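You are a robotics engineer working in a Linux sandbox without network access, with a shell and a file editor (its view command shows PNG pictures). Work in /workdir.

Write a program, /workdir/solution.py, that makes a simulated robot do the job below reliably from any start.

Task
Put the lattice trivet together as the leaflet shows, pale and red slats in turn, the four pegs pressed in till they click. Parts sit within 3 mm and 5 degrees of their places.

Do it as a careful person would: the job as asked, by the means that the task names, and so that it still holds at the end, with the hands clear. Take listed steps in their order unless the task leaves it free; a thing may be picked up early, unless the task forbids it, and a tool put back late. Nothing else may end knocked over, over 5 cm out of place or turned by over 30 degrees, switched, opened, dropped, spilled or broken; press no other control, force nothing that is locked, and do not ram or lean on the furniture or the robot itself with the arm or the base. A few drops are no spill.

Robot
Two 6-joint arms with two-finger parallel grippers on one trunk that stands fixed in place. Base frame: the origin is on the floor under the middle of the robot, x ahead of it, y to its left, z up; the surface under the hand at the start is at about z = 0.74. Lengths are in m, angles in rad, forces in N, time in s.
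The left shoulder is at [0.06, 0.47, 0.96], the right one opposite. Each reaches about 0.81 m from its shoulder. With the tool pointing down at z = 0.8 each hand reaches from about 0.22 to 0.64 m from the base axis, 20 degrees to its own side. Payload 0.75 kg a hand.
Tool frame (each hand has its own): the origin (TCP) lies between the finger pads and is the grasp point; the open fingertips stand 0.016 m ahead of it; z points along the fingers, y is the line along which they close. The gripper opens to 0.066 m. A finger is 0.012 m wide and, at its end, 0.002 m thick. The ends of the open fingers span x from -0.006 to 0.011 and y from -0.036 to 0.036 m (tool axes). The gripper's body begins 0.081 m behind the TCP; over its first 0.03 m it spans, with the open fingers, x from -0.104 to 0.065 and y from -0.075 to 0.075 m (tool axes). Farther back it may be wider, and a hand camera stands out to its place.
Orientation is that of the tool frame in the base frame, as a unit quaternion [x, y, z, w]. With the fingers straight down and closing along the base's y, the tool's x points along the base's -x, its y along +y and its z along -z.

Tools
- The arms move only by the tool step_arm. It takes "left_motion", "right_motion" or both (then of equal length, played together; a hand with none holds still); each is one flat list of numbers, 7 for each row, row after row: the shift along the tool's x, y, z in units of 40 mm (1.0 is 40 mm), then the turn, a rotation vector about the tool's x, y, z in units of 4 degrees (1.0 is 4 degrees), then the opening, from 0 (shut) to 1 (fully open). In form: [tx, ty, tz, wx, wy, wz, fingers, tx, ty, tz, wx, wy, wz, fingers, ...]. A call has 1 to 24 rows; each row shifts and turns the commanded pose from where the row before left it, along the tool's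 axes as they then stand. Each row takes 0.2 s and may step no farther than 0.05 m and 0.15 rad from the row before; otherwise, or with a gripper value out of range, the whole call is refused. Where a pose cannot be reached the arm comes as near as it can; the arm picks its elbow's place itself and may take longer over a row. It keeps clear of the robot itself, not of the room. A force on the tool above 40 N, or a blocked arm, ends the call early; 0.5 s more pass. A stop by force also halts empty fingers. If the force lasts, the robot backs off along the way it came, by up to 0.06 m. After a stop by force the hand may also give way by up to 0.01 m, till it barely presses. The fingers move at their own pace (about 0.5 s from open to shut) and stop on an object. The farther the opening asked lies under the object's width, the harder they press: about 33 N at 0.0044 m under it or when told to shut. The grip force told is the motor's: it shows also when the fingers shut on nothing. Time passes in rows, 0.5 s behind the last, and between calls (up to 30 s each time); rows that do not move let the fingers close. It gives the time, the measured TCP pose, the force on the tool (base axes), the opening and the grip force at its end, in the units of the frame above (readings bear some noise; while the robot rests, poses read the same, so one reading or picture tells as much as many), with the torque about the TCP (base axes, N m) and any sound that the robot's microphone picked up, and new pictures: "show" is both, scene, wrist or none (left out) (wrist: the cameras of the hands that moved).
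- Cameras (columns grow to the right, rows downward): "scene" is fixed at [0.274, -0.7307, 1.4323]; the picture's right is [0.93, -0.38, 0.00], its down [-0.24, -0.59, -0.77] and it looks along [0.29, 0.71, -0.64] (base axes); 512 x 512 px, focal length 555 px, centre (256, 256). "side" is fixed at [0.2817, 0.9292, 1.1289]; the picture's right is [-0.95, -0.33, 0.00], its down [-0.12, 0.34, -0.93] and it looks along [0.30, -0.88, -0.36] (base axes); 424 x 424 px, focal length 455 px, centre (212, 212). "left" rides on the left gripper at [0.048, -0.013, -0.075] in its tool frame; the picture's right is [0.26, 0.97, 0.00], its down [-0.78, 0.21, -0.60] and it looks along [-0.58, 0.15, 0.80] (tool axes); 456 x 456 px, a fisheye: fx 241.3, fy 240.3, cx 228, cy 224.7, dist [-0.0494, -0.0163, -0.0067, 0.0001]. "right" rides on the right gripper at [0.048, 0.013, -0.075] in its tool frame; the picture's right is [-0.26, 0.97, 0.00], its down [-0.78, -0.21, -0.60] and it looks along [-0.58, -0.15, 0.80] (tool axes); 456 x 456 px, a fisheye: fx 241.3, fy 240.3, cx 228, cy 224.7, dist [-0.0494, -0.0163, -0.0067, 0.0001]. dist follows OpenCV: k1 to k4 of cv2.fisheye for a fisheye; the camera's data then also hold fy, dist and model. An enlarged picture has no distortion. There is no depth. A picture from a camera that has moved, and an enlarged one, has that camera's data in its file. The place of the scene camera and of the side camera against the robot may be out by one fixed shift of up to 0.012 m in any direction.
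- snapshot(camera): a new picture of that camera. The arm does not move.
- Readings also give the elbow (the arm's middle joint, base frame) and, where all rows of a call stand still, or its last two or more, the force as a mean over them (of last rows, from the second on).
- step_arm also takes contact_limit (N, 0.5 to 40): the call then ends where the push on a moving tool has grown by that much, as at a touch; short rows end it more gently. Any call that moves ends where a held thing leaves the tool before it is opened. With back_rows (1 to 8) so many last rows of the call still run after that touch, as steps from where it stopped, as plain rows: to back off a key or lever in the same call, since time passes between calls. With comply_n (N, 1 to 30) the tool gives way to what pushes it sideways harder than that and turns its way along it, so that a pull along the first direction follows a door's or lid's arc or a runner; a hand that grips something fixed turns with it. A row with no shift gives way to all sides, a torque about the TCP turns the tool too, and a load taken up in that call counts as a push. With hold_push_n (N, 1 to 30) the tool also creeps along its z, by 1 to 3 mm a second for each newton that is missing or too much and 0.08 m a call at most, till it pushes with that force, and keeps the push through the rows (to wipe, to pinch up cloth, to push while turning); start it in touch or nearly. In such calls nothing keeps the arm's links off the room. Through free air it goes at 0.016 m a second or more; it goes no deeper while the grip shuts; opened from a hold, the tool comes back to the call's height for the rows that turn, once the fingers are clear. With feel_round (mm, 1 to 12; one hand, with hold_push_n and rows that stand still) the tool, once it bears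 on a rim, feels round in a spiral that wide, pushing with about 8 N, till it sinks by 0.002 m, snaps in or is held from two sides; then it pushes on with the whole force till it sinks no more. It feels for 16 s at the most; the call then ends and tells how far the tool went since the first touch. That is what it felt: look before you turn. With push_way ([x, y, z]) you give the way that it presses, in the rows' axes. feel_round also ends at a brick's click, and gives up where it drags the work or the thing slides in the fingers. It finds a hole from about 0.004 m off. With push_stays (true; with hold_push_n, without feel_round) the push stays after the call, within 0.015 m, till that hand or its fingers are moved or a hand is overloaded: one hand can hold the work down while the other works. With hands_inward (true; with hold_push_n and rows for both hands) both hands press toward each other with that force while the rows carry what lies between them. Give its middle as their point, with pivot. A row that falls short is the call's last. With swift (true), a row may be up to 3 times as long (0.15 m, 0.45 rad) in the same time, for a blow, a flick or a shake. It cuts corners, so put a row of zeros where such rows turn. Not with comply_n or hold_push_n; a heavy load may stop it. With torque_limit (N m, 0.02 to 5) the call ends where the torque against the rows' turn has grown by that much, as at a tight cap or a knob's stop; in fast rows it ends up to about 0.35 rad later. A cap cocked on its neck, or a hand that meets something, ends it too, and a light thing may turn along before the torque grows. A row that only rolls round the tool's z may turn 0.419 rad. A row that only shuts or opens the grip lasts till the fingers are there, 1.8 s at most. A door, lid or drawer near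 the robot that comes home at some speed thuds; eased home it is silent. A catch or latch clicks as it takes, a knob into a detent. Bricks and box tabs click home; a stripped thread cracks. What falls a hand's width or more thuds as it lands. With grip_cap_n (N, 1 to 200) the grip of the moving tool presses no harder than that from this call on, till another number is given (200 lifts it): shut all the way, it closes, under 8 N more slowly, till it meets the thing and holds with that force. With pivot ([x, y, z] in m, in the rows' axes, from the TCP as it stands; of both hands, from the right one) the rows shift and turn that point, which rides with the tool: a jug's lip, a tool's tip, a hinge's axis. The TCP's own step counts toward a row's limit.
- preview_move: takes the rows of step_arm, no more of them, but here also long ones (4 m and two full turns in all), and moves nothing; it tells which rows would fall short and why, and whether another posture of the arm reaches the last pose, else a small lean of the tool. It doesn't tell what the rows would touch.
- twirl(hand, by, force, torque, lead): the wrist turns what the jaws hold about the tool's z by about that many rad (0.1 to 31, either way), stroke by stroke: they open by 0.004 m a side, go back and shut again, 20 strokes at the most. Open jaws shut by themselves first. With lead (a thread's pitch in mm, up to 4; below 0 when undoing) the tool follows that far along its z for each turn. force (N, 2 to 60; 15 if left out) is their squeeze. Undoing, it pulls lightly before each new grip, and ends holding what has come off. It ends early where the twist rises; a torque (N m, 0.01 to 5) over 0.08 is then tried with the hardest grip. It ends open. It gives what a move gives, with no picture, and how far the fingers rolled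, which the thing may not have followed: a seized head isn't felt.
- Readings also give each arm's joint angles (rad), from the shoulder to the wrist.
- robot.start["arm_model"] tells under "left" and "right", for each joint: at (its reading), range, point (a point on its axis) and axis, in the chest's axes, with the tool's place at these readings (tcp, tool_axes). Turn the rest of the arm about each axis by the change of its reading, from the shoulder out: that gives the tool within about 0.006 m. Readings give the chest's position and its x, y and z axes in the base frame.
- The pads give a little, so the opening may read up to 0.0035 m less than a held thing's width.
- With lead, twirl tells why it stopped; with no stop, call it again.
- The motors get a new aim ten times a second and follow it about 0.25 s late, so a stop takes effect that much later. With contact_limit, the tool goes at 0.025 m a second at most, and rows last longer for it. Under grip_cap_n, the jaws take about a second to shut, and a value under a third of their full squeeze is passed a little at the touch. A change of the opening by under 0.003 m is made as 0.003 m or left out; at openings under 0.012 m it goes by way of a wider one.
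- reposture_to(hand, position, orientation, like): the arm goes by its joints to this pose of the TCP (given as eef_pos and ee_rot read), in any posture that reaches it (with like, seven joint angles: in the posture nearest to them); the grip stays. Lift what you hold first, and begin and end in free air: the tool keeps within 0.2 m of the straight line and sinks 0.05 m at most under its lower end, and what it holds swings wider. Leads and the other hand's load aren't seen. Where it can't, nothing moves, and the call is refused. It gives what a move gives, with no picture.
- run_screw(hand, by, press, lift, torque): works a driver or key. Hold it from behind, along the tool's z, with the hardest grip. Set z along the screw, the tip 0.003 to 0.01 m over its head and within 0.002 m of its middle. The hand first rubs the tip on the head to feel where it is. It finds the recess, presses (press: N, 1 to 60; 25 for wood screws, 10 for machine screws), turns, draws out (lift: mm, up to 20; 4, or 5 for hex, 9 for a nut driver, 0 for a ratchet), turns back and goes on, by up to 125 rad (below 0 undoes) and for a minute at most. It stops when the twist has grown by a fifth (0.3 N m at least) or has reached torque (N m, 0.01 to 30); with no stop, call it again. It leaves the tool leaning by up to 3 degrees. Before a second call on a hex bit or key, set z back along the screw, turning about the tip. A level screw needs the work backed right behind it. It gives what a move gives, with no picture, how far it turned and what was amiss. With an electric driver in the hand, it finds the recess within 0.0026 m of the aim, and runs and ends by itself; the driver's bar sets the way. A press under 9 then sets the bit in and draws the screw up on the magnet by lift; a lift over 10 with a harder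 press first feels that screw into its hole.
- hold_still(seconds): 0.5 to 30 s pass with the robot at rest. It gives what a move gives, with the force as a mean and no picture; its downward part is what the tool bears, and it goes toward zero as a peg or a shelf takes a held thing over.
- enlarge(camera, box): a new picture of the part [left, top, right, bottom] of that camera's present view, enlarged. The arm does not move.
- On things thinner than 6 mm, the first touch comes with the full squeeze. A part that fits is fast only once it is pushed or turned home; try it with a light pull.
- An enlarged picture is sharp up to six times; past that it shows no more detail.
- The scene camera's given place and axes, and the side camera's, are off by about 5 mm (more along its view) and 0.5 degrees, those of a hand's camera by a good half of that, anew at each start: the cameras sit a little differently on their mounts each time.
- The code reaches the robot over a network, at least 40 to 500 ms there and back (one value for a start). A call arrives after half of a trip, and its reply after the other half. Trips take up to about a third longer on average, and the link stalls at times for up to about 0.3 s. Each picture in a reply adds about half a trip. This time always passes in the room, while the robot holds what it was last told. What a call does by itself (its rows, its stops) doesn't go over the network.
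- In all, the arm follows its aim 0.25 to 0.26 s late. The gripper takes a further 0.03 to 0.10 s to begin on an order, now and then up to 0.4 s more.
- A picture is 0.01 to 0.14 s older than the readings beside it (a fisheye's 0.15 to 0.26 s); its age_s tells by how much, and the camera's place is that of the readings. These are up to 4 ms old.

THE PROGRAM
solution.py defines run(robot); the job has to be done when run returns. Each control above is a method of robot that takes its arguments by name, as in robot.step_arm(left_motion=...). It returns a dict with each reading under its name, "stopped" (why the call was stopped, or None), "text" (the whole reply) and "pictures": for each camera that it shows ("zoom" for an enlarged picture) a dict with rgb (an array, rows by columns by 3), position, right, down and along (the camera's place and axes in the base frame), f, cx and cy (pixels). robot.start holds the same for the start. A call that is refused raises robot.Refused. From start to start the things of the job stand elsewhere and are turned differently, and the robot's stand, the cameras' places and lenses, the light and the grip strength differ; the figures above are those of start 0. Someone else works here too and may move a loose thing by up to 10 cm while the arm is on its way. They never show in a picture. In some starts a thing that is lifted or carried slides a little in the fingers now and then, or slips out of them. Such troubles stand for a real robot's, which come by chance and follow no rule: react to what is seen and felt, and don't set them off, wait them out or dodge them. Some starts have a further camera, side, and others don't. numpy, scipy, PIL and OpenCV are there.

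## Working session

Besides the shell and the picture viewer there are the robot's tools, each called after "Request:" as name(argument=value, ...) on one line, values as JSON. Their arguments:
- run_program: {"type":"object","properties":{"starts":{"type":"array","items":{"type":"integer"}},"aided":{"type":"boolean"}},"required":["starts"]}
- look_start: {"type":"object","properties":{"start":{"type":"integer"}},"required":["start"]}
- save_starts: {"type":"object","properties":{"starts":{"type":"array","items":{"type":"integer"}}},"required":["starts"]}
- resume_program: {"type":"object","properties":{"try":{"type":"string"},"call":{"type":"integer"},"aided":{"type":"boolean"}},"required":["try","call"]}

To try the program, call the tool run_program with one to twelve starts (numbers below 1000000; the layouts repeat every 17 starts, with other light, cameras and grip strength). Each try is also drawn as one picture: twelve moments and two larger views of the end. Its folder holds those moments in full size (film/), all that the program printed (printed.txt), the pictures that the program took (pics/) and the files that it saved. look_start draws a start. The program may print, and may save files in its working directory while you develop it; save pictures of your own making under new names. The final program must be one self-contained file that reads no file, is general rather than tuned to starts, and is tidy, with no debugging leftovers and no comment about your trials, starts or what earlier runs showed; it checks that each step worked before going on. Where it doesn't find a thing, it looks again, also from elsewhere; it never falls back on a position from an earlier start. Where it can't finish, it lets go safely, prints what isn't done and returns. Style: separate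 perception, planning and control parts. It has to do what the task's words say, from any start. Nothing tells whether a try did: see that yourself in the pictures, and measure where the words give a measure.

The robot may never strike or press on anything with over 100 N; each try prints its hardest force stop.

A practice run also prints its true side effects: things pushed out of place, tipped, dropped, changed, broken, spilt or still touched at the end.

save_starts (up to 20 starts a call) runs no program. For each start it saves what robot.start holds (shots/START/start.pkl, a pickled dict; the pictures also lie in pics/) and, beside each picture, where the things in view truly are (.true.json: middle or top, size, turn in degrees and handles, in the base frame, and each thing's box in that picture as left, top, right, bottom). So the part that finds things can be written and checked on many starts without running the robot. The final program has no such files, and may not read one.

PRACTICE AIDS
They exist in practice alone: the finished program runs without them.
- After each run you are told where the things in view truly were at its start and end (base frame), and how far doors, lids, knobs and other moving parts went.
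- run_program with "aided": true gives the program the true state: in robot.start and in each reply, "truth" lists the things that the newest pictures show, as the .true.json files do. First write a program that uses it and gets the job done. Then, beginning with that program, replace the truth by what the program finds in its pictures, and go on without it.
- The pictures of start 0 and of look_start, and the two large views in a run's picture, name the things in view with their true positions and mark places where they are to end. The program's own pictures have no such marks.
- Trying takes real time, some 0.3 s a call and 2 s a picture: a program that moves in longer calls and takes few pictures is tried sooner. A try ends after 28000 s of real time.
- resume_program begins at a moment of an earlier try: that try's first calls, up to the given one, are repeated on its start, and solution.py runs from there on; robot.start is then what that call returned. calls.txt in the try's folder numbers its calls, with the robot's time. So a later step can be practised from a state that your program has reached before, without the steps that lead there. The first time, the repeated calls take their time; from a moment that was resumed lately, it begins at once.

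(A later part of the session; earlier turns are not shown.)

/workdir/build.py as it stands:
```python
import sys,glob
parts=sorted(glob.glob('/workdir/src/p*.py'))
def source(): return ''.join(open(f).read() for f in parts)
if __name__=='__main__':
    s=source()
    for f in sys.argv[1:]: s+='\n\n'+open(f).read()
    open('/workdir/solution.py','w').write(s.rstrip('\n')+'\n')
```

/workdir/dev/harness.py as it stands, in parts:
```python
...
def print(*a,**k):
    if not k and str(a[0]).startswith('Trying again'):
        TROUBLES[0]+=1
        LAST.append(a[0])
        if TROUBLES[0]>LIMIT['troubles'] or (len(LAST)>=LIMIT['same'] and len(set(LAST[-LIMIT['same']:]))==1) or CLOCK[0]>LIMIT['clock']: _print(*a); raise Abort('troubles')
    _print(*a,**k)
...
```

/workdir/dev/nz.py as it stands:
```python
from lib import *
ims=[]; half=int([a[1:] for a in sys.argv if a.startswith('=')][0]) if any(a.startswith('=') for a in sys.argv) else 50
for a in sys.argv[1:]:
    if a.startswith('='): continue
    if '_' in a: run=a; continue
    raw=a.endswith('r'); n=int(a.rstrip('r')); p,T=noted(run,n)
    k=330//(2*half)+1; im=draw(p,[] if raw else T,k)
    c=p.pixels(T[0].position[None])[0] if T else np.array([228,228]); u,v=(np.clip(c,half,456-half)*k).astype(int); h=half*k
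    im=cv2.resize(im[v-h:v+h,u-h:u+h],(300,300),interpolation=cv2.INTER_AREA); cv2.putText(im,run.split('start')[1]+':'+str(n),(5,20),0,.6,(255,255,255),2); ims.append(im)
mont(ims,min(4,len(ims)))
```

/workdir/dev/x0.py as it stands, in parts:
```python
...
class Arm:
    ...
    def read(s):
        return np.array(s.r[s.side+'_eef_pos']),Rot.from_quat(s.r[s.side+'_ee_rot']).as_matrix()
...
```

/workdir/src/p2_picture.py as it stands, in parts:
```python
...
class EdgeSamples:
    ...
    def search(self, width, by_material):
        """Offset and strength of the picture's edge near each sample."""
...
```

```bash
cd /workdir; cat src/p4_plan.py
```

```text
# =============================================================================
# Planning: clearance, routes and views
# =============================================================================

EASY_STRETCH, FULL_STRETCH = 0.555, 0.594
DOWN = spin(Y, np.pi)


@functools.lru_cache(None)
def hand_at(millimetres):
    return Hand(millimetres * MM)


def hand_for(gap):
    return hand_at(round(gap / MM))


def clearance(points, things, margins=0.0, enough=0.02, floor=TABLE):
    """How far each set of points stays from the table and the things, up to enough."""
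    flat = points.reshape(-1, 3)
    gaps = flat[:, 2] - floor
    extents = [thing.extent + np.array([[-1], [1]]) * (enough + np.max(margins)) for thing in things]
    low = np.flatnonzero(flat[:, 2] < max((extent[1, 2] for extent in extents), default=0))
    x, y, z = np.ascontiguousarray(flat[low].T)
    for thing, ((x0, y0, _), (x1, y1, z1)) in zip(things, extents):
        near = low[(z < z1) & (x > x0) & (x < x1) & (y > y0) & (y < y1)]
        local = apply(inverse(thing.pose), flat[near])
        for box in thing.shape.boxes if len(near) else ():
            gaps[near] = np.minimum(gaps[near], box_distance(local, box))
    return np.minimum((gaps.reshape(points.shape[:-1]) - margins).min(-1), enough)


def hand_clearance(tools, gap, things, **options):
    hand = hand_for(gap)
    return clearance(apply(tools, hand.points), things, hand.margins, **options)


def strain(arm, tools):
    """How hard it is for the arm to take up tool poses; infinite where it can't."""
    costs = np.full(tools.shape[:-2], np.inf)
    able = arm.kinematics.reaches(tools, FULL_STRETCH)
    joints = arm.kinematics.joints(tools[able])
    room = np.minimum(joints - JOINT_LOW, JOINT_HIGH - joints).min(-1)
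    stretch = (arm.kinematics.stretch(tools[able]) - EASY_STRETCH) / (FULL_STRETCH - EASY_STRETCH)
    costs[able] = 2 * np.maximum(stretch, 0) ** 2 + 4 * np.maximum(0.25 - room, 0) + 0.1 * np.abs(joints[:, 3])
    return costs


def plan_route(arm, goal, things):
    """Joint postures that lead to a goal with the hand and its load clear of the things."""
    start, best = arm.joints, (-np.inf, None)
    for lift in (0, 0.1, 0.2, 0.35, 0.5):
        raised = np.array([0, -lift, 0, 0, 0, 0])
        path = np.array([start, start + raised, goal + raised, goal])
        tools = arm.kinematics.tool(np.vstack([np.linspace(a, b, n) for a, b, n in zip(path, path[1:], (5, 40, 5))]))
        room = hand_clearance(tools, arm.gap, things)
        if arm.load:
            room = np.minimum(room, clearance(apply(tools @ arm.load.pose, arm.load.shape.points), things))
        spare = (room - min(0.018, room[0] - MM, room[-1] - MM)).min()
        best = max(best, (spare, path[1:] if lift else path[-1:]), key=lambda option: option[0])
        if spare >= 0:
            break
    if best[0] < -0.01:
        raise Trouble("no free way for the arm")
    return best[1]


def plan_view(arm, points, things, distance, side=Z, screens=()):
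    """Joints from which the hand camera sees the points past the screens, as nearly as it can from one side."""
    centre = points.mean(0)
    yaw, lean, heading, aim = combinations(np.arange(18) * 20, (0, 15, 30, 45), np.arange(8) * 45, (5, 20, 35))
    turns = spin(Z, heading * DEG) @ spin(Y, lean * DEG) @ spin(Z, yaw * DEG) @ DOWN
    tools = shift(centre) @ turns @ shift(-arm.mount[:3, 3] - distance * turn(np.outer(-aim * DEG, Y)) @ Z)
    costs = strain(arm, tools)
    tools, costs = tools[costs < 2], costs[costs < 2]
    cameras, joints = tools @ arm.mount, arm.kinematics.joints(tools)
    free = arm.lens.open_pixels(arm.mount, FULL_OPENING, 6).astype(np.uint8)
    if len(tools):
        hidden = 1 - sample(free, arm.lens.project(apply(inverse(cameras), points)), cv2.INTER_NEAREST).mean(1)
        askew = np.arccos(np.clip(unit(cameras[:, :3, 3] - centre) @ side, -1, 1))
        for screen in screens:
            back, grown = inverse(screen.pose), screen.shape.boxes + np.array([[-0.004], [0.004]])
            hidden += first_hit(apply(back, centre[None])[0], apply(back, cameras[:, :3, 3]), grown) < 1
        costs = 0.3 * costs + 4 * hidden + askew + 0.03 * np.abs(joints - arm.joints).sum(1)
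    for batch in np.array_split(np.argsort(costs), 10):
        clear = batch[hand_clearance(tools[batch], FULL_OPENING, things) >= 0.02]
        if len(clear):
            return joints[clear[0]]
    return None


def view_side(bearing, slant):
    """The direction from what is looked at to the camera."""
    return turn(bearing * Z) @ turn(slant * Y) @ Z


def rest_posture(arm):
    sign = arm.kinematics.sign
    return arm.kinematics.joints(flat_pose(0.34, -sign * 0.54, 1.0, -sign * 0.25) @ DOWN)


# =============================================================================
# Planning: grasps
# =============================================================================

LENGTHWISE_COST, LENGTHWISE_WIDTH = 3.0, 0.029


class Grasps:
    """Tool poses in a shape's frame, the widths between the pads, and how poor each grasp is."""

    def __init__(self, families):
        self.poses = np.vstack([family[0] for family in families])
        self.widths, self.costs = [np.hstack([np.broadcast_to(family[i], len(family[0])) for family in families])
                                   for i in (1, 2)]


def pinch(lean, behind):
    """The tool pointing down at a lean, with the origin this far behind its fingertips."""
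    return spin(Y, lean) @ DOWN @ shift(np.multiply.outer(behind, Z) - FINGERTIP)


def pinch_top(offset, top, depth, lean):
    """The tool leaning along x, with its lowest corner this deep under the top."""
    height = top - depth + 0.006 * np.cos(lean) + FINGERTIP_HALF_WIDTH * np.abs(np.sin(lean))
    return flat_pose(offset, 0, height, 0) @ pinch(lean, 0.006)


def peg_grasps():
    """Across the head or the shaft; or from end to end where it lies."""
    lean, behind, on_shaft = combinations(np.arange(-180, 180, 6) * DEG, np.array([3, 5, 7]) * MM, (0, 1))
    poses = flat_pose(0, 0, -0.020 * on_shaft, 0) @ pinch(lean, behind)
    sound = (on_shaft == 0) | (np.abs(lean) > 55 * DEG)
    across = poses[sound], np.where(on_shaft, 0.008, 0.018)[sound], (150 * (0.007 - behind) + 0.3 * on_shaft)[sound]
    way, lean = combinations((-1, 1), np.arange(-54, 55, 12) * DEG)
    poses = shift(-0.013 * Z) @ spin(Y, -PEG_LYING) @ spin(Z, way * np.pi / 2) @ pinch(lean, 0 * lean)
    return [across, (poses, PEG.size[2], LENGTHWISE_COST)]


def bar_grasps(shape):
    """Across a bar from any of its faces."""
    face, lean, offset = combinations(np.arange(2 if shape is END_BAR else 4), np.arange(-48, 49, 6) * DEG, shape.teeth)
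    height, width = shape.size[2 - face % 2], shape.size[1 + face % 2]
    poses = spin(X, face * np.pi / 2) @ pinch_top(offset, height / 2, np.minimum(height - 0.0025, 0.013), lean)
    return [(poses, width, 1.2 * lean ** 2 + 5 * (offset / shape.size[0]) ** 2)]


def tooth_grasps(shape):
    """With the fingertips in two notches of a bar that lies on its side."""
    tooth, lean, flip = combinations(shape.teeth[1:-1], np.arange(0, 43, 6) * DEG, (0, np.pi))
    poses = pinch_top(0, 0.006, 0.009, lean) @ shift(FINGERTIP) @ spin(Z, flip) @ shift(-FINGERTIP)
    fingers = apply(poses, finger_corners(0, np.linspace(0.016, 0, 9)).reshape(-1, 3))
    inmost = np.where(fingers[..., 2] < 0.007, fingers[..., 0], np.inf).min(1)
    lying = pose(np.c_[shape.way * Z, shape.way * X, Y], np.outer(tooth, X))
    poses = lying @ shift(np.outer(shape.notch_floor + MM - inmost, X)) @ poses
    return [(poses, shape.tooth_width, LENGTHWISE_COST + 1.2 * lean ** 2 + 5 * np.abs(tooth))]


@functools.lru_cache(None)
def grasps_of(shape):
    if shape is PEG:
        return Grasps(peg_grasps())
    return Grasps(bar_grasps(shape) + ([] if shape is END_BAR else tooth_grasps(shape)))


def grasp_costs(arm, tools, widths, things, play, tight_cost=np.inf):
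    """The cost of tool poses at which the fingers stand this far open on each side; tight ones may brush things."""
    costs = np.where(tools[..., 2, 2] < -0.45, strain(arm, tools), np.inf)
    for width in np.unique(widths):
        able = np.isfinite(costs) & (widths == width)
        room = hand_clearance(tools[able], width + 2 * play, things, enough=0.005)
        costs[able] += np.select([room > 0.001, room > -0.001], [100 * (0.005 - room), tight_cost - 500 * room], np.inf)
    return costs


# =============================================================================
# Planning: from where a part lies to its place
# =============================================================================

PICK_PLAY, RELEASE_PLAY, HANDOVER_PLAY = 0.003, 0.002, 0.006
HANDOVER_COST, SLIDE_COST, TIGHT_COST, SET_DOWN_COST = 2.5, 2.5, 6.0, 9.0
MEETING_SPOT = np.array([0.36, 0, 0.89])


def release_place(scene, step):
    """Where the hand lets go of a step's part: pegs are pressed the last of their way."""
    shape, place = STEPS[step]
    return scene.frame.pose @ shift(0.009 * Z * (shape is PEG)) @ place


def fitting_options(arm, scene, steps, poses, widths):
    """For each step and way round: the part's pose, and the cost of each grasp there."""
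    places = np.array([release_place(scene, step) @ STEPS[step][0].symmetries for step in steps])
    costs = grasp_costs(arm, places[:, :, None] @ poses, widths, scene.things(), RELEASE_PLAY)
    return places, costs + hides_tip(arm, poses) * (STEPS[steps[0]][0] is PEG)


def fitting_costs(arms, scene, steps):
    """For each arm, the cost of fitting the part of one of these steps with each grasp."""
    grasps = grasps_of(STEPS[steps[0]][0])
    return {arm: fitting_options(arm, scene, steps, grasps.poses, grasps.widths)[1].min((0, 1)) for arm in arms}


def plan_fitting(arm, scene, steps):
    """The cost, the step and the pose for the part in the hand."""
    places, costs = fitting_options(arm, scene, steps, inverse(arm.load.pose)[None], arm.gap)
    best = np.unravel_index(np.argmin(costs), costs.shape)[:2]
    return costs.min(), steps[best[0]], places[best]


class Entry:
    """How a held runner or slat is worked down into a place. Lengths are in mm: along it, across it and up.

    A runner goes in with its near end first, is drawn back against that slot's end, and then lowers its far end.
    """

    RUNNER_PITCH, NEAR_END_IN = 2.2 * DEG, 17.5
    ZIGZAG = np.array([(0, 0), (1, 1), (-1, -1), (1, -1), (-1, 1), (0, 0)])
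    ROUND = np.array([(0, 1), (0, -1), (1, 0), (0.7, 0.7), (-0.7, 0.7), (-1, 0), (-0.7, -0.7), (0.7, -0.7), (0, 0)])

    def __init__(self, arm, place):
        self.runner = arm.load.shape is RUNNER
        self.basis = place @ spin(Z, np.pi * ((inverse(place) @ shift(arm.kinematics.shoulder))[0, 3] > 0))
        self.grasp = inverse(self.basis) @ place @ inverse(arm.load.pose)
        self.top = 29 if self.runner else 20

    def height(self, tool):
        return (inverse(self.basis) @ tool @ inverse(self.grasp))[2, 3] / MM

    def tools(self, offsets, heights):
        along, across = np.transpose(offsets) * MM
        heights = np.broadcast_to(heights, along.shape)
        places = flat_pose(along, across, heights * MM, 0)
        if self.runner and heights[0] > self.NEAR_END_IN:
            places = shift(2.5 * MM * X) @ places
        elif self.runner:
            places = flat_pose(along / 2 - 3 * MM, across / 2, heights * MM, across / RUNNER.size[0])
        return self.basis @ places @ spin(Y, -self.RUNNER_PITCH * self.runner * np.clip(heights / 10, 0, 1)) @ self.grasp

    def above(self, rise):
        return self.tools([(0, 0)], self.top + rise)[0]

    def descent(self, height):
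        """Tool poses that go on down from a height."""
        floor = 14 if self.runner and height > self.NEAR_END_IN else -2
        return self.tools(self.ZIGZAG * self.runner, np.linspace(height, max(height - 7, floor), len(self.ZIGZAG)))

    def shake(self, height, sway):
        """Tool poses that move the part about where it hangs."""
        return self.tools(sway * self.ROUND, height)


def plan_probes(scene, step):
    """Where to feel for a peg's hole around its place; a bar with one peg in it only swings about that."""
    if scene.peg_in(BAR_OF[step]):
        return np.outer([0, 2.8, -2.8, 1.4, -1.4, 5, -5], scene.frame.pose[:3, 0]) * MM
    return np.vstack([0 * X, turn(np.outer([0, 2, 4, 1, 3, 5], 60 * DEG * Z)) @ X * 2.8 * MM])


def hides_tip(arm, grasps):
    """Whether a peg's head hides its tip from the camera of the hand that holds it."""
    eyes = (grasps @ arm.mount)[..., :3, 3]
    return norm(eyes[..., :2]) < 0.52 * eyes[..., 2]


def plan_lookouts(helper, arm, spot, things):
    """Postures in which a helper sees what an arm holds over a spot; two for a peg whose tip that arm can't see."""
    home, across = unit((helper.kinematics.shoulder - spot) * [1, 1, 0]), unit(arm.tool[:3, 1] * [1, 1, 0])
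    blind = arm.load.shape is PEG and hides_tip(arm, inverse(arm.load.pose))
    region, postures = square(spot, max(0.05, 0.4 * arm.load.shape.size[0])), []
    for side in turn(np.outer([-0.7, 0.7], Z)) @ home if blind else [across * np.sign(across @ home)]:
        views = (plan_view(helper, region, things + arm.bulk, distance, unit(side + 0.6 * Z), arm.bulk[:2])
                 for distance in (0.26, 0.36, 0.46))
        postures += itertools.islice((joints for joints in views if joints is not None), 1)
    return postures


def plan_upright(tool, peg, tips):
    """Tool poses that stand a peg, now at a pose in the tool at another, upright with its tip at these spots."""
    tilt = np.cross(peg[:3, 2], Z)
    return shift(tips) @ pose(turn(tilt * (norm(tilt) > 1.5 * DEG))) @ shift(-tip_of(peg)) @ tool


def plan_touch(arms, spots, things):
    """The arm, and its poses in which the shut fingertips lie on these spots in turn; or None."""
    heading, lean, roll = combinations(np.arange(24) * 15 * DEG, np.arange(0, 56, 5) * DEG, np.arange(12) * 30 * DEG)
    touches = spin(Z, heading) @ spin(Y, lean) @ DOWN @ spin(Z, roll) @ shift(-FINGERTIP)
    tips = apply(touches, finger_corners(0, FINGERTIP[2:]).reshape(-1, 3))
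    tools = shift(spots[:, None] - np.outer(tips[..., 2].min(1), Z)) @ touches
    options = []
    for arm in arms:
        costs = strain(arm, tools).max(0) + 2 * lean ** 2 + 0.02 * np.abs(arm.kinematics.joints(tools[0]) - arm.joints).sum(1)
        best = np.argsort(costs)[:600]
        clear = np.minimum(*[hand_clearance(shift(rise * Z) @ tools[:, best], gap, things).min(0)
                             for rise, gap in ((0, 0), (0.04, FULL_OPENING))]) > 0.004
        options += [(costs[i], arm, tools[:, i]) for i in best[clear][:1] if np.isfinite(costs[i])]
    return min(options, key=lambda option: option[0])[1:] if options else None


def plan_press(arms, scene, step):
    """The arm, and the pose in the frame's frame, in which its shut fingertips lie on a seated peg."""
    top = apply(scene.frame.pose @ STEPS[step][1], np.array([PEG.bounds[1, 2] * Z]))
< truncated lines 303-322 >
...s.poses)
    later = np.minimum(onward[taker], onward[giver].min() + HANDOVER_COST if twice else np.inf)
    costs = (grasps.costs + later)[kinds]
    costs[((load.pose @ takes)[:, 2, 2] > 0.3) | (np.maximum(width, grasps.widths[kinds]) > LENGTHWISE_WIDTH)] = np.inf
    for gap in np.unique(grasps.widths):
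        able = np.isfinite(costs) & (grasps.widths[kinds] == gap)
        room = hand_clearance(load.pose @ takes[able], gap + 2 * HANDOVER_PLAY, [Thing(hand_for(width + 0.01), pose())],
                              enough=0.012, floor=-np.inf)
        costs[able] += np.where(room > 0.003, 60 * (0.012 - room), np.inf)
    best = np.argsort(costs)[:min(150, np.isfinite(costs).sum())]
    gives, efforts = meeting_tools(giver)
    things = scene.things()
    clear = np.minimum(hand_clearance(gives, width, things), clearance(apply(gives @ load.pose, shape.points), things))
    gives, efforts = gives[clear > 0.018], efforts[clear > 0.018]
    tools = (gives @ load.pose)[:, None] @ takes[best]
    facing = taker.kinematics.sign * tools[..., 1, 2] > 0.25
    totals = np.where(facing, costs[best] + efforts[:, None], np.inf)
    totals[facing] += np.maximum(strain(taker, tools[facing]), strain(taker, tools[facing] @ shift(-0.06 * Z)))
    for _ in range(min(8, totals.size)):
        give, take = np.unravel_index(np.argmin(totals), totals.shape)
        cost, kind = totals[give, take], kinds[best[take]]
        if not np.isfinite(cost):
            break
        if hand_clearance(tools[give, take][None], FULL_OPENING, things)[0] < 0.015:
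            totals[give, take] = np.inf
            continue
        if later[kind] < onward[taker][kind]:
            held = Thing(shape, inverse(takes[best[take]]))
            cost += plan_handover(taker, giver, held, grasps.widths[kind], scene, onward, False)[0] - later[kind]
        if np.isfinite(cost):
            return cost + HANDOVER_COST, gives[give], takes[best[take]], grasps.widths[kind]
        totals[:, kinds[best] == kind] = np.inf
    return np.inf, None, None, None


class Pick:
    """An arm's grasp of a part. The part squares up to the hold as the fingers shut from their span."""

    def __init__(self, arm, part, kind, approach, span, cost):
        grasps = grasps_of(part.shape)
        self.arm, self.part, self.kind, self.approach, self.span, self.cost = arm, part, kind, approach, span, cost
        self.load, self.width = Thing(part.shape, inverse(grasps.poses[kind])), grasps.widths[kind]

    @property
    def tool(self):
        return self.part.pose @ self.approach


def picks_of(arm, part, things):
    """The best way to take a part with each of its grasps; askew ones are for parts far away."""
    shape, grasps = part.shape, grasps_of(part.shape)
    sunk = ground(part.points, [thing for thing in things if thing.shape is BOARD]) - part.points[:, 2]
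    where = shift(sunk[sunk < 0.005].max(initial=0) * Z) @ part.pose
    slants = [(roll, 0) for roll in ((0,) if shape is PEG else (0, -8, 8, -16, 16, -24, 24))]
    if norm((part.position - arm.kinematics.shoulder)[:2]) > EASY_STRETCH:
        slants += [(0, skew) for skew in (-14, 14, -28, 28, -40, 40)]
    picks = {}
    for roll, skew in np.array(slants) * DEG:
        squared = where @ spin(X, roll) @ shape.symmetries[:, None] @ grasps.poses
        pads = shift((squared @ shift(FINGERTIP - 0.005 * Z))[..., :3, 3])
        swing = pads @ spin(Z, skew) @ inverse(pads)
        tools = swing @ squared
        spans = np.minimum(grasps.widths / np.cos(skew) + 0.025 * np.abs(np.tan(skew)), FULL_OPENING - 2 * PICK_PLAY)
        costs = grasp_costs(arm, tools, spans, things, PICK_PLAY, TIGHT_COST) + grasps.costs
        costs += 12 * abs(roll) + 4 * abs(skew) + 4 * tools[..., 2, 1] ** 2
        if skew:
            reach = np.abs(grasps.poses[:, :3] @ np.r_[FINGERTIP, 1])[:, 0] + grasps.widths / 2 * np.abs(np.tan(skew))
            costs[:, (grasps.widths > LENGTHWISE_WIDTH) | (reach > shape.size[0] / 2 - 0.007) & (shape is not PEG)] = np.inf
        able = np.isfinite(costs)
        if skew and able.any():
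            swept = apply(swing[able] @ where, shape.points)
            costs[able] += 2 * (clearance(swept, [thing for thing in things if thing.shape is not BOARD], floor=0) < 0.002)
        for kind in np.flatnonzero(able.any(0)):
            way = np.argmin(costs[:, kind])
            if kind not in picks or costs[way, kind] < picks[kind].cost:
                picks[kind] = Pick(arm, part, kind, inverse(where) @ tools[way, kind], spans[kind], costs[way, kind])
    return list(picks.values())


def plan_pick(arms, scene, steps, failed):
    """The pick that leads best to one of these steps: directly, by the other hand or by setting down; or None."""
    shape, onward = STEPS[steps[0]][0], fitting_costs(arms, scene, steps)
    picks = [pick for arm in arms for part in scene.loose if part.shape is shape
             for pick in picks_of(arm, part, scene.things(without=part))]
    if not picks:
        return None
    for pick, tool in itertools.product(picks, failed):
        miss = twist_of(inverse(tool) @ pick.tool)
        pick.cost += 2 * (norm(miss[3:]) < 0.02 and norm(miss[:3]) < 0.3)
    totals = {pick: pick.cost + min(onward[pick.arm][pick.kind], SET_DOWN_COST) for pick in picks}
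    tried = set()
    for pick in sorted(picks, key=lambda pick: pick.cost):
        hold = inverse(pick.load.pose)
        family = (pick.arm, pick.width, tuple(np.round(hold[:3, 2] * 1.5)), round(hold[0, 3] / 0.03))
        if pick.cost + HANDOVER_COST + 0.3 < min(totals.values()) and family not in tried and len(tried) < 8:
            tried.add(family)
            taker = arms[pick.arm is arms[0]]
            later = plan_handover(pick.arm, taker, pick.load, pick.width, scene, onward)[0]
            totals[pick] = min(totals[pick], pick.cost + later)
    return min(totals, key=totals.get)


def plan_slide(arms, scene, part, cost):
    """An arm and its poses that press on a part and slide it to where it costs less to grip; or None."""
    things, (bottom, top) = scene.things(without=part), part.extent[:, 2]
    obstacles = [thing for thing in things if thing.extent[1, 2] > bottom + 0.004]
    slides = np.arange(9)[:, None] * 0.01 * (turn(np.outer(yaw_of(part.pose) + np.arange(24) * 15 * DEG, Z)) @ X)[:, None]
    room = clearance(part.points + slides[..., None, :], obstacles, enough=0.025, floor=0)
    free = np.logical_and.accumulate(room > min(room[0, 0], 0.004) - 5e-4, 1) & (np.arange(9) > 1)
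    slides, room = slides[free], room[free]
    away = np.min([norm(part.position + slides - arm.kinematics.shoulder) for arm in arms], 0)
    plans = []
    for slide in slides[np.argsort(10 * np.maximum(away, 0.55) - 80 * room + 4 * norm(slides))[:12]]:
        picks = [pick.cost for arm in arms for pick in picks_of(arm, Thing(part.shape, shift(slide) @ part.pose), things)]
        plans.append((min(picks, default=20) + 0.1 * len(plans), slide))
    plans = sorted((plan for plan in plans if plan[0] + SLIDE_COST < cost), key=lambda plan: plan[0])
    for (_, slide), share in itertools.product(plans[:4], (0.15, -0.15, 0.4, -0.4)):
        spot = np.r_[apply(part.pose, np.array([share * part.shape.size[0] * X]))[0, :2], top]
        touch = plan_touch(arms, spot + np.outer(np.linspace(0, 1, 4), slide + 0.004 * unit(slide)), things)
        if touch:
            return touch
    return None


def plan_set_down(arm, scene):
    """A tool pose that lays the load on a free and level spot in easy reach."""
    shape, sign = arm.load.shape, arm.kinematics.sign
    rests = spin(Y, PEG_LYING) @ shape.symmetries if shape is PEG else spin(X, np.arange(4) * np.pi / 2)
    tool = min(rests @ inverse(arm.load.pose), key=lambda tool: tool[2, 2] + abs(tool[2, 1]))
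    if tool[2, 2] > -0.6 or abs(tool[2, 1]) > 0.3:
        tool = DOWN @ shift(-arm.load.position)
    points = apply(tool @ arm.load.pose, shape.points)
    x, y, yaw = combinations(np.arange(0.24, 0.61, 0.02), -sign * np.arange(0, 0.5, 0.02), np.arange(24) * 15 * DEG)
    under = apply(flat_pose(x, y, 0, yaw), box_points([points.min(0) * [1, 1, 0], points.max(0) * [1, 1, 0]], 0.02))
    room = room_at(room_map(scene.table, [thing for thing in scene.things() if thing.shape is not BOARD]), as_complex(under))
    heights = ground(under, scene.fixtures)
    free = (room.min(1) > 0.012) & (np.ptp(heights, axis=1) < MM)
    lowest = min(points[:, 2].min() - 0.0015, hand_clearance(tool[None], arm.gap + 0.008, [], floor=0)[0] - 0.0015)
    tools = flat_pose(x, y, heights[:, 0] - lowest, yaw)[free] @ tool
    away = as_complex(tools[:, :3, 3] - arm.kinematics.shoulder)
    costs = grasp_costs(arm, tools, arm.gap, scene.things(), 0) + 15 * np.maximum(0.07 - room[free].min(1), 0)
    costs += 3 * np.abs(np.abs(away) - 0.42) + 0.5 * np.abs(np.sin(yaw[free] - np.angle(away)))
    if not np.isfinite(costs).any():
        raise Trouble(f"no room to set the {shape.name} down")
    return tools[np.argmin(costs)]


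# =============================================================================
# Planning: dragging the frame into both arms' reach
# =============================================================================
# Places on the table are complex numbers here, headings complex numbers of length one.

STROKE_STEP, STROKE_COST = 0.012, 0.6
FRICTION_RADIUS = 0.13
WALL_GRIPS = np.array([complex(x, y) for x in np.linspace(-0.1, 0.1, 7) for y in (-0.080, 0.080)])


def as_complex(points):
    return points[..., 0] + 1j * points[..., 1]


def lean_strain(arm, spots, axes, leans):
    """A quick guess of the cost to work at spots with the hand leaning along axes."""
    home = as_complex(arm.kinematics.shoulder) - spots
    along = np.abs(home if axes is None else (home * axes.conj()).real)
    costs = []
    for lean in np.array(leans) * DEG:
        back, drop = HAND * np.sin(lean), HAND * (1 - np.cos(lean))
        stretch = np.sqrt(np.abs(home) ** 2 - 2 * back * along + back ** 2 + drop ** 2)
        over = np.maximum(stretch - EASY_STRETCH, 0) / (FULL_STRETCH - EASY_STRETCH)
        costs.append(2 * over * np.minimum(over, 1) + 1.2 * lean ** 2)
    return np.min(costs, 0)


def awkwardness(arms, spots, headings, steps):
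    """How hard these steps are with the frame at these spots and headings."""
    total = 0
    for shape, place in steps:
        axes, leans = (None, (0, 25, 42)) if shape is PEG else (headings * as_complex(place[:3, 0]), (6, 20, 34))
        places = spots + headings * as_complex(place[:3, 3])
        costs = [lean_strain(arm, places, axes, leans) for arm in arms]
        by_hand = {"runner": (0, 1.5), "end bar": (0, 0), "peg": (0, 0)}.get(shape.name, (1.5, 0))
        total = total + np.minimum(costs[0] + by_hand[0], costs[1] + by_hand[1])
        total = total + 15 * np.maximum(TRUNK.extent[1, 0] + 0.075 - places.real, 0) * (shape is PEG)
    return total


def room_map(table, things):
    """How far each cell of the map lies from the things and the table's edge."""
    return cv2.distanceTransform(np.uint8(table & ~footprints(things)), cv2.DIST_L2, 5) * MAP_CELL


def room_at(room, spots):
    cells = (spots - complex(*MAP_CORNER)) / MAP_CELL + (0.5 + 0.5j)
    return room[np.clip(cells.real.astype(int), 0, MAP_SHAPE[0] - 1), np.clip(cells.imag.astype(int), 0, MAP_SHAPE[1] - 1)]


def strokes_from(arms, spot, heading, room):
    """Every straight pull at the frame's wall that is free: its grip, its way and its effort."""
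    outline = np.unique(as_complex(box_points(FRAME.bounds, 0.02)))
    outline = outline[(np.abs(outline.real) > 0.144) | (np.abs(outline.imag) > 0.084)]
    least = min(0.008, room_at(room, spot + heading * outline).min())
    grips, pulls = combinations(WALL_GRIPS, STROKE_STEP * np.exp(1j * np.arange(24) * 15 * DEG))
    headings = np.full((len(grips), 1), heading)
    for _ in range(16):
        swing = ((headings[:, -1] * grips).conj() * pulls).imag / (FRICTION_RADIUS ** 2 + np.abs(grips) ** 2)
        headings = np.c_[headings, headings[:, -1] * np.exp(1j * swing)]
    hands = (spot + heading * grips)[:, None] + np.outer(pulls, np.arange(17))
    spots = hands - headings * grips[:, None]
    efforts = np.min([np.maximum.accumulate(lean_strain(arm, hands, headings, (0, 15, 30)), 1) for arm in arms], 0)
    gaps = room_at(room, spots[..., None] + headings[..., None] * outline).min(-1)
    free = np.logical_and.accumulate((gaps >= least) & (efforts < 1.6), 1)
    stroke, length = np.nonzero(free[:, 2:])
    length += 2
    efforts = 0.3 * efforts[stroke, length] + 40 * np.maximum(0.02 - gaps[stroke, length], 0) ** 1.2
    ways = [(grips[i], spots[i, :n + 1], headings[i, :n + 1]) for i, n in zip(stroke, length)]
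    return ways, spots[stroke, length], headings[stroke, length], efforts


def plan_drags(arms, place, steps, room):
    """Series of up to three strokes with what they cost, best first; one is to leave the frame be."""
    spot, heading = as_complex(place[:3, 3]), as_complex(place[:3, 0])
    plans = [(awkwardness(arms, np.array([spot]), np.array([heading]), steps)[0], [])]
    beam = [(0, [], spot, heading)]
    for _ in range(3):
        grown = {}
        for spent, strokes, spot, heading in beam:
            ways, spots, headings, efforts = strokes_from(arms, spot, heading, room)
            costs = spent + STROKE_COST + efforts + awkwardness(arms, spots, headings, steps)
            for i in np.argsort(costs)[:400]:
                cell = (np.round(spots[i] / 0.02), round(np.angle(headings[i] ** 2) / (16 * DEG)))
                if costs[i] < grown.get(cell, [np.inf])[0]:
                    grown[cell] = (costs[i], spent + STROKE_COST + efforts[i], strokes + [ways[i]], spots[i], headings[i])
        best = sorted(grown.values(), key=lambda entry: entry[0])[:24]
        plans += [(entry[0], entry[2]) for entry in best]
        beam = [entry[1:] for entry in best]
    return sorted(plans, key=lambda plan: plan[0])


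def stroke_places(stroke):
    _, spots, headings = stroke
    return flat_pose(spots.real, spots.imag, TABLE + FRAME_HEIGHT, np.angle(headings))


def plan_stroke(arms, stroke, scene):
    """The arm and its tool poses for a stroke, or None."""
    places, grip = stroke_places(stroke), stroke[0]
    flips, leans = combinations((0, np.pi), np.arange(-36, 37, 6) * DEG)
    grasps = flat_pose(grip.real, grip.imag, 0, flips) @ pinch_top(0, 0, 0.015, leans)
    tools = places @ grasps[:, None]
    options = []
    for arm in arms:
        costs = grasp_costs(arm, tools, 0.010, scene.things(without=scene.frame, fitted=False), 0.003).max(1)
        costs += grasp_costs(arm, tools[:, 0], 0.010, scene.things(), 0.003) + leans ** 2
        costs[np.ptp(arm.kinematics.joints(tools), axis=1).max(1) > 2.5] = np.inf
        options.append((costs.min(), arm, tools[np.argmin(costs)]))
    cost, arm, tools = min(options, key=lambda option: option[0])
    return (arm, tools) if np.isfinite(cost) else None
```

```bash
cd /workdir/dev; python3 nz.py 043_start7 =70 107 108 109 109r; grep -nE "PICK peg|pick peg|close_on|reply" ../runs/043_start7/notes.txt | cut -c1-190 | tail -42; sed -n 1,60p lib.py
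```

```text
104:#543 [n109] pick peg 0.732 0.757 0.527 [23.3  8.8 -4.9  1.6 -1.8  8.4]
106:#546     reply ['stopped in row 9 (left hand): the force on the tool passed its limit at 46 N (the readings are from after the stop); the commanded pose is now the measured one']
107:#546  close_on [ 28.7   3.6 -12.1  -1.   -4.2 -31.7] stopped in row 9 (left hand): the force on the tool passed its limit at 46 N (the readings are from after the stop); the commanded po
116:#561  PICK peg left [545.5 346.1 750.2] 1.131 0.018 0.018 22.135 [ 2.5 -0.  13. ]
117:#564 [n114] pick peg 0.538 0.716 0.828 [-21.5  24.6   4.7   1.1   0.7   0.3]
119:#567  close_on [-1.1  4.7 -7.1  1.3  0.7 -1.3] None
212:#739  close_on [ 0.2  1.3 -0.4 -0.4 -0.2 -1.1] None
229:#759  PICK peg left [358.9 180.6 751.2] 0.263 0.018 0.018 16.964 [ 2.5 -0.   9. ]
230:#762 [n165] pick peg 0.914 0.857 0.826 [ 2.  29.9 -0.6  0.8 -0.1  0.5]
232:#765  close_on [ 1.2 -3.7  3.6  0.  -0.8 -0.1] None
273:#823     reply ['stopped in row 3 (left hand): touch']
284:#840  PICK peg left [358.9 183.4 752. ] 0.669 0.018 0.018 39.574 [ 2.5 -0.   9. ]
285:#843 [n179] pick peg 0.973 0.934 0.795 [-0.6 22.8 -0.2  0.7 -0.4  1. ]
287:#846  close_on [-2.2 -0.8 -3.2  1.5  0.8  0.7] None
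322:#893     reply ['stopped in row 8 (left hand): touch']
328:#898     reply ['heard: snap']
336:#908  PICK peg left [484.2 339.2 750.5] 2.367 0.018 0.018 24.083 [ 2.5 -0.   9. ]
337:#911 [n190] pick peg 0.671 0.672 0.532 [10.  24.1 -2.5  1.7 -1.1  9.2]
339:#914     reply ['stopped in row 8 (left hand): touch']
340:#914  close_on [ 28.2   0.7 -13.5  -1.9  -3.5 -31.6] stopped in row 8 (left hand): the force on the tool changed by as much as was asked; the commanded pose now lies on the row's line, a
347:#923  PICK peg left [484.7 339.5 750.2] 0.344 0.018 0.018 11.434 [ 2.5 -0.   9. ]
348:#926 [n193] pick peg 0.806 0.797 0.823 [26.1  7.4 -4.7  0.4 -1.2  0. ]
350:#929  close_on [-0.6 -4.2  1.6 -0.7  0.5 -0.5] None
359:#943  close_on [-0.3  0.3 -1.  -0.3 -0.3 -0.3] None
386:#977     reply ['stopped in row 7 (right hand): touch']
394:#984     reply ['heard: snap']
404:#1000  PICK peg left [591.7  56.  750.4] 1.142 0.018 0.018 40.515 [ 2.5 -0.  11. ]
405:#1003 [n211] pick peg 0.903 0.853 0.806 [-4.8 -2.4  1.  -0.3  0.1  0.2]
407:#1006  close_on [ 4.2 -1.   1.5 -0.  -0.6  0.1] None
416:#1021  close_on [ 3.4  2.1  1.4 -0.2 -0.7 -0.3] None
464:#1083     reply ['stopped in row 8 (right hand): touch']
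469:#1087     reply ['heard: snap']
479:#1103  PICK peg left [738.2 300.3 750.2] 11.150 0.018 0.034 34.052 [ 2.5 -0.  13. ]
480:#1106 [n233] pick peg 0.572 0.826 0.822 [ -8.6 -21.2   1.4   0.2   0.4  -0.2]
482:#1109  close_on [-1.7  4.9 -5.   3.7  1.  -2. ] None
491:#1123  close_on [ 2.8 -2.4  1.5 -0.3 -0.6 -1.1] None
494:#1133     reply ['stopped in row 8 (left hand): touch']
500:#1142  PICK peg left [499.  472.6 751.6] 0.221 0.018 0.018 15.737 [ 2.5 -0.   9. ]
501:#1146 [n241] pick peg 0.732 0.700 0.827 [-15.5  57.3   4.4   1.2   0.7   0.1]
503:#1149  close_on [ 4.7  0.5  6.   0.1  0.1 -1. ] None
541:#1191     reply ['stopped in row 7 (right hand): touch']
548:#1197     reply ['heard: snap']
import sys,pickle,glob,time; sys.path.insert(0,'/workdir')
import build
def note(*a,**k):
    if VERBOSE[0]: print(*a)
VERBOSE=[True]
open('/tmp/SRC.py','w').write(build.source()); exec(compile(build.source(),'/tmp/SRC.py','exec'))
from PIL import Image
np.set_printoptions(precision=2,suppress=True,linewidth=200)
def mont(ims,nc,out='pics/m.png',scale=1):
    ims=[np.dstack([i]*3) if i.ndim==2 else i for i in ims]
    h=max(i.shape[0] for i in ims); w=max(i.shape[1] for i in ims)
    W=np.zeros((h*((len(ims)+nc-1)//nc),w*nc,3),np.uint8)
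    for k,i in enumerate(ims): W[k//nc*h:k//nc*h+i.shape[0],k%nc*w:k%nc*w+i.shape[1]]=np.clip(i,0,255)
    if scale!=1: W=cv2.resize(W,None,fx=scale,fy=scale,interpolation=cv2.INTER_AREA if scale<1 else cv2.INTER_CUBIC)
    Image.fromarray(W).save('/workdir/'+out)
S10=[0,2,3,4,6,7,9,13,15,16]
def d10(s): return pickle.load(open(f'/workdir/runs/010_start{s}/log.pkl','rb'))
class FakeRobot: pass
def fake_arms(s):
    R=FakeRobot(); R.start=pickle.load(open(f'/workdir/shots/{s}/start.pkl','rb'))
    return {k:Arm(Link(R),k) for k in('left','right')}
def pic_of(arms,d,cal=True):
    a=arms[d['side']]; a.link.reply=d['r']; return Picture(a,d['pic'],cal)
def draw(p,things,scale=1,around=(),im=None):
    im=cv2.resize(p.rgb if im is None else im,None,fx=scale,fy=scale,interpolation=cv2.INTER_CUBIC).copy()
    for t in things:
        e=EdgeSamples(p,t.shape,t.pose,around)
        for (u,v),pol in zip(e.pixels*scale,e.polarity): im[max(0,int(v-.5)):int(v+1.5),max(0,int(u-.5)):int(u+1.5)]=(0,0,255) if pol else (0,200,0)
    return im
def align(where,ref):
    return where@spin(Z,np.pi) if where[:3,0]@ref[:3,0]<0 else where
def cal10(s,D=None,verbose=False,only=None):
    D=D or d10(s); arms=fake_arms(s); F=pickle.load(open('/workdir/dev/frames10.pkl','rb'))[s]; S=[]; ref=None
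    for k,a in arms.items(): a.mount=locate_camera(a,[pic_of(arms,d,False) for d in D['log'] if d['side']==k][:9])
    for k,side,q,T,info,sc,seen in F:
        if only and not only(k,side): continue
        p=pic_of(arms,D['log'][k],False); w=p.pose@T
        if norm(w[:2,3]-[.5,0])>.2: continue
        if ref is None: ref=w
        if w[:3,0]@ref[:3,0]<0:
            w=w@spin(Z,np.pi); A=np.diag([-1,-1,1,-1,-1,1.]); info=A@info@A
        f=Thing(FRAME,w); f.information=info
        S.append(Sighting(p,f,int(s==3 and np.linalg.norm(w[:2,3]-[.517,-.034])<.045)))
    t=time.time(); places,mis=calibrate(list(arms.values()),S)
    if verbose:
        tf=[t for t in D['truth'] if 'frame' in t['name']][0]
        print(s,round(time.time()-t,2),'frame err',(places[0][:2,3]-tf['centre'][:2])*1000,round(wrap(yaw_of(places[0])-tf['yaw']*DEG,np.pi)/DEG,1),'mis',np.round(mis).astype(int))
        for a in arms.values(): print('   ',np.r_[a.kinematics.offsets,twist_of(inverse(a.nominal.base)@a.kinematics.base),twist_of(inverse(a.nominal.hand)@a.kinematics.hand)].__mul__(1000).round(1))
        E=np.array([twist_of(inverse(places[x.stay])@x.pose) for x,m in zip(S,mis) if m<6]); print('    rms',E.std(0)*1000)
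    return D,arms,places,S
SH={'long dark runner':RUNNER,'pale slat':PALE_SLAT,'red slat':RED_SLAT,'end bar':END_BAR,'brass peg':PEG}
def true_things(truth,only_flat=True):
    out=[]
    for t in truth:
        if t['name'] in SH and (not only_flat or (t['tilt']==0 and t['name']!='brass peg')):
            x=Thing(SH[t['name']],flat_pose(*t['centre'],t['yaw']*DEG+(np.pi/2 if t['name']=='end bar' else 0))); x.tilt=t['tilt']; out.append(x)
    return out
def load_cal(s):
    arms=fake_arms(s); c,places=pickle.load(open('/workdir/dev/cal10.pkl','rb'))[s]
    for k,a in arms.items(): a.kinematics.__dict__; a.kinematics=Kinematics(k); a.kinematics.__dict__.update(c[k][0]); a.mount=c[k][1]
```

View /workdir/pics/m.png

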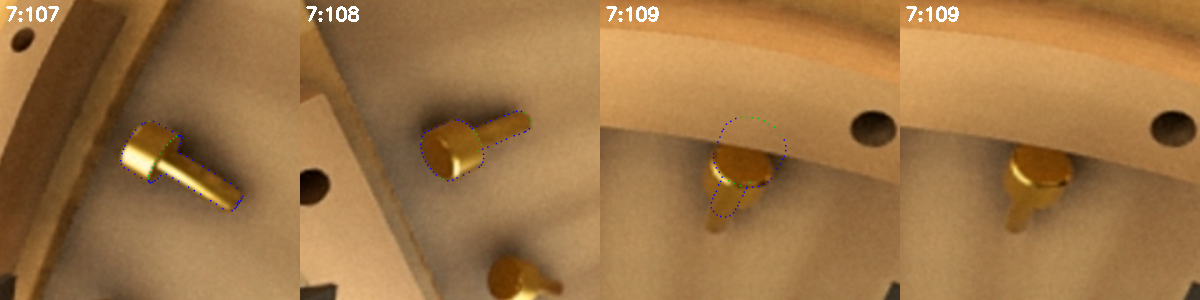

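```bash
cd /workdir; grep -nE "^(def|class) " src/p2_picture.py src/p2x_find.py src/p3_calib.py | cut -c1-170; python3 - <<'E'
import re
s=open('src/p2_picture.py').read()+open('src/p2x_find.py').read()
for n in ('fit_edges','fit_resting','fit_seated','merit','track_trivet','track_end_bar','is_sure','credit','find_parts','fit_held','find_peg_over_hole','best_fit'):
    m=re.search(r'^def %s\(.*?(?=^\S)'%n,s,re.S|re.M)
    if m: print(m.group(0).rstrip(),'\n')
E
```

```text
src/p2_picture.py:5:def camera_pose(data):
src/p2_picture.py:10:class Lens:
src/p2_picture.py:47:def sample(image, pixels, interpolation=cv2.INTER_LINEAR):
src/p2_picture.py:66:class Picture:
src/p2_picture.py:113:class EdgeSamples:
src/p2_picture.py:187:def agreement(edges, poses):
src/p2_picture.py:195:def likely_poses(picture, guess, poses, count, around=()):
src/p2_picture.py:207:def best_pose(pictures, guess, poses, around=()):
src/p2_picture.py:217:def widths_from(pixels):
src/p2_picture.py:222:def fit_edges(pictures, guess, pixels, spread, around=(), axes=np.eye(3), by_material=True):
src/p2_picture.py:267:def map_points(heights):
src/p2_picture.py:272:def from_above(pictures, heights):
src/p2_picture.py:285:def cue_of(colours, material):
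src/p2_picture.py:289:def stencil(rectangles, border, yaw, reach):
src/p2_picture.py:299:def peaks(scores, least, count, apart):
src/p2_picture.py:305:def find_outline(cue, holds, outlines, border, yaws, least, count, apart):
src/p2_picture.py:326:def find_frame(picture, heading, steps):
src/p2_picture.py:350:def plainness(pictures, part, around):
src/p2_picture.py:368:def fit_resting(picture, guess, around):
src/p2_picture.py:376:def fit_seated(pictures, shape, place, around):
src/p2_picture.py:388:def fit_held(pictures, guess, around=()):
src/p2_picture.py:399:def fit_held_closely(close_up, guesses):
src/p2_picture.py:406:def find_hole(picture, guess, around):
src/p2_picture.py:421:def find_peg_over_hole(close_ups, peg, hole, hand):
src/p2_picture.py:444:def track_trivet(picture, where, steps, around=()):
src/p2_picture.py:454:def track_end_bar(picture, guess, peg, around):
src/p2x_find.py:13:def disc(diameter):
src/p2x_find.py:17:def blobs(mask, narrowest):
src/p2x_find.py:23:def square(middle, half):
src/p2x_find.py:27:def footprints(things, margin=0.0):
src/p2x_find.py:36:def best_views(pictures, points, count=3):
src/p2x_find.py:42:def find_table(colours, holds):
src/p2x_find.py:49:def find_cloths(colours, holds):
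src/p2x_find.py:68:def find_leaflet(colours, holds, boards):
src/p2x_find.py:78:def find_boards(pictures):
src/p2x_find.py:91:def find_holder(pictures, boards):
src/p2x_find.py:103:def find_fixtures(pictures):
src/p2x_find.py:113:def board_match(pictures, board):
src/p2x_find.py:119:def follow_boards(pictures, scene):
src/p2x_find.py:141:def colours_at(picture, points):
src/p2x_find.py:145:def table_colour(pictures, frame):
src/p2x_find.py:153:def colour_match(pictures, part):
src/p2x_find.py:162:def laid_down(shape, where, face, supports):
src/p2x_find.py:175:def peg_laid_down(spot, heading, supports):
src/p2x_find.py:183:def fit_loose(pictures, guess, around):
src/p2x_find.py:191:def peg_at(pictures, spot, supports, around):
src/p2x_find.py:209:def find_pegs(pictures, cue, holds, supports, around, count):
src/p2x_find.py:218:def find_bars(shape, pictures, cue, holds, supports, around, count):
src/p2x_find.py:244:def merit(part):
src/p2x_find.py:248:def credit(part, scene):
src/p2x_find.py:255:def overlaps(part, other):
src/p2x_find.py:261:def distinct(parts, others=()):
src/p2x_find.py:270:def is_sure(part, close):
src/p2x_find.py:275:def find_parts(pictures, scene, shapes, region=True):
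src/p3_calib.py:5:def locate_camera(arm, pictures):
src/p3_calib.py:15:class Sighting:
src/p3_calib.py:33:def solve_calibration(arms, sightings, stays):
src/p3_calib.py:67:def calibrate(arms, sightings):
def fit_edges(pictures, guess, pixels, spread, around=(), axes=np.eye(3), by_material=True):
    """Fits a thing to pictures; spread is the guess's doubt in turn and shift along axes."""
    shape, where = guess.shape, guess.pose
    into_axes = np.kron(np.eye(2), axes.T @ where[:3, :3]) / np.asarray(spread)[:, None]
    prior = into_axes.T @ into_axes
    for width in widths_from(pixels):
        information, pull = prior.copy(), prior @ twist_of(inverse(where) @ guess.pose)
        found = []
        for picture in pictures:
            edges = EdgeSamples(picture, shape, where, around)
            if len(edges.points) > 5:
                offsets, strengths = edges.search(width, by_material and width > 1.5)
                found.append((edges, offsets, np.minimum(strengths / 0.05, 1)))
        if not found:
            return Thing(shape, guess.pose, 0)
        jacobian = np.vstack([edges.jacobian for edges, _, _ in found])
        offsets, strengths = [np.concatenate([item[i] for item in found]) for i in (1, 2)]
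        step = np.zeros(6)
        for robustness in (1.5, 0.6, 0.35):
            misses = offsets - jacobian @ step
            weighted = jacobian.T * strengths / (1 + (misses / (robustness * width)) ** 2) / (0.8 * width) ** 2
            step = np.linalg.solve(information + weighted @ jacobian, pull + weighted @ offsets)
        where = where @ nudge(step)
    matches = strengths * np.exp(-(misses / 0.8) ** 2)
    lengths = np.concatenate([edges.lengths for edges, _, _ in found])
    outline = np.concatenate([edges.polarity != 0 for edges, _, _ in found]) * lengths
    contrast = np.concatenate([np.clip(edges.contrast() / 0.12, 0, 1) for edges, _, _ in found])
    thing = Thing(shape, where, outline @ (np.sqrt(matches) * contrast) / (outline.sum() + 1e-9))
    thing.evidence = lengths @ (matches - 0.35)
    weights = np.concatenate([edges.directions()[1] for edges, _, _ in found])
    thing.match = weights @ (matches * np.concatenate([edges.purity() for edges, _, _ in found])) / weights.sum()
    thing.seen = max(edges.lengths.sum() / edges.whole_length for edges, _, _ in found)
    thing.information = weighted @ jacobian
    return thing 

def fit_resting(picture, guess, around):
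    """Fits a thing that is taken to rest as the guess does."""
    tilt = 0.04 if guess.shape is PEG else 0.01
    part = fit_edges([picture], guess, 20, (tilt, tilt, 0.15, 0.015, 0.015, 0.0015), around)
    part.score *= plainness([picture], part, around)
    return part 

def fit_seated(pictures, shape, place, around):
    """Fits a part that should lie in a place, but may stand proud of it at either end."""
    pitch = 0.009 / shape.size[0] * (shape is not PEG)
    starts = [place @ shift(rise * Z) @ spin(Y, way * pitch) for rise, way in ((0, 0), (0.0045, 1), (0.0045, -1), (0.009, 0))]
    fits = [fit_edges(pictures, Thing(shape, start), 4, (0.02,) * 3 + (0.003,) * 3, around, by_material=False)
            for start in starts]
    return max(fits, key=lambda fit: fit.match + 0.05 * (fit is fits[0])) 

def merit(part):
    return part.score * part.match 

def track_trivet(picture, where, steps, around=()):
    """Fits the frame, with the parts of these steps in it, near where it was."""
    guess, grid = Thing(assembly(tuple(sorted(steps))), where), np.arange(-6, 7) * 0.002
    x, y, yaw = combinations(grid, grid, np.arange(-4, 5) * 0.014)
    spread = (0.004, 0.004, 0.02, 0.003, 0.003, 0.0015)
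    fits = [fit_edges([picture], Thing(guess.shape, start), 3, spread, around, by_material=False)
            for start in likely_poses(picture, guess, where @ flat_pose(x, y, 0, yaw), 2, around)]
    return max(fits, key=lambda fit: fit.match, default=guess) 

def track_end_bar(picture, guess, peg, around):
    """Fits an end bar that may have slid on the frame, or swung about a peg that is in it."""
    grid = np.arange(-5, 6) * 0.0013 * (peg is None)
    x, y, yaw = combinations(np.unique(grid), np.unique(grid), np.arange(-7, 8) * 0.012)
    pivot = shift((peg or guess).position)
    starts = likely_poses(picture, guess, pivot @ flat_pose(x, y, 0, yaw) @ inverse(pivot) @ guess.pose, 2, around)
    fits = [fit_edges([picture], Thing(END_BAR, start), 2.5, LEVEL_SPREAD, around, by_material=False) for start in starts]
    return max(fits, key=lambda fit: fit.match, default=guess) 

def is_sure(part, close):
    """Whether a find can be relied on; a close look asks less of its colours."""
    return merit(part) > (0.27 if part.shape is PEG else 0.28 if close and part.match > SURE_MATCH else 0.42) 

def credit(part, scene):
    """How likely a find is real; parts seldom stray far from the boards, pegs from their holder."""
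    homes = [thing for thing in scene.fixtures if thing.shape is (HOLDER if part.shape is PEG else BOARD)]
    away = min(distance_from(home, part.position) for home in homes)
    return (merit(part) + 0.2 * part.match) * (1 - 0.4 * np.clip(away / 0.15 - 1, 0, 1)) 

def fit_held(pictures, guess, around=()):
    """Fits a thing that lies flat between the pads of the first picture's hand, and may have slid."""
    tool, grid = pictures[0].arm.tool, np.arange(-5, 6) * 0.0016
    x, z, pitch = combinations(grid, grid[1:-1], np.arange(-14, 15) * (0.06 if guess.shape is PEG else 0.016))
    pad = tool @ shift(FINGERTIP - 0.006 * Z)
    poses = pad @ flat_pose(x, 0, z, 0) @ spin(Y, pitch) @ inverse(pad) @ guess.pose
    fits = [fit_edges(pictures, Thing(guess.shape, where), 2.5, HELD_SPREAD, around, tool[:3, :3], False)
            for where in [guess.pose] + likely_poses(pictures[-1], guess, poses, 4, around)]
    return max(fits, key=lambda fit: fit.match + 0.05 * (fit is fits[0])) 

def find_peg_over_hole(close_ups, peg, hole, hand):
    """The pose of a held peg against a hole, from enlarged pictures that show both; or None."""
    views, weight, pull = {}, 0.02 * np.eye(3), np.zeros(3)
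    for picture in close_ups:
        sight = hole - picture.pose[:3, 3]
        pixels = picture.lens.focal[0] / norm(sight) * MM
        fits = [fit_edges([picture], peg, doubt * pixels, (0.03,) * 3 + (0.002,) * 3, [hand], by_material=doubt > 2)
                for doubt in (1.5, 4)]
        seen = max(fits, key=lambda fit: fit.match)
        found = find_hole(picture, hole, [seen, hand])
        note('over', picture.arm.side, [round(float(f.match), 2) for f in fits], seen.seen, (tip_of(seen.pose) - tip_of(peg.pose)) * 1000, picture=picture, things=[seen])
        if found is not None and seen.match > 0.4:
            across = np.eye(3) - np.outer(unit(sight), unit(sight))
            weight, pull = weight + across, pull + across @ (tip_of(seen.pose) - tip_of(peg.pose) + hole - found)
            views[picture] = tip_of(seen.pose)
    if not views:
        return None
    guess = Thing(PEG, shift(np.linalg.solve(weight, pull)) @ peg.pose)
    for picture, tip in views.items():
        picture.offset = shift(tip_of(guess.pose) - tip)
    return fit_edges(views, guess, 4, (0.03,) * 3 + (0.001,) * 3, [hand], by_material=False).pose 
```

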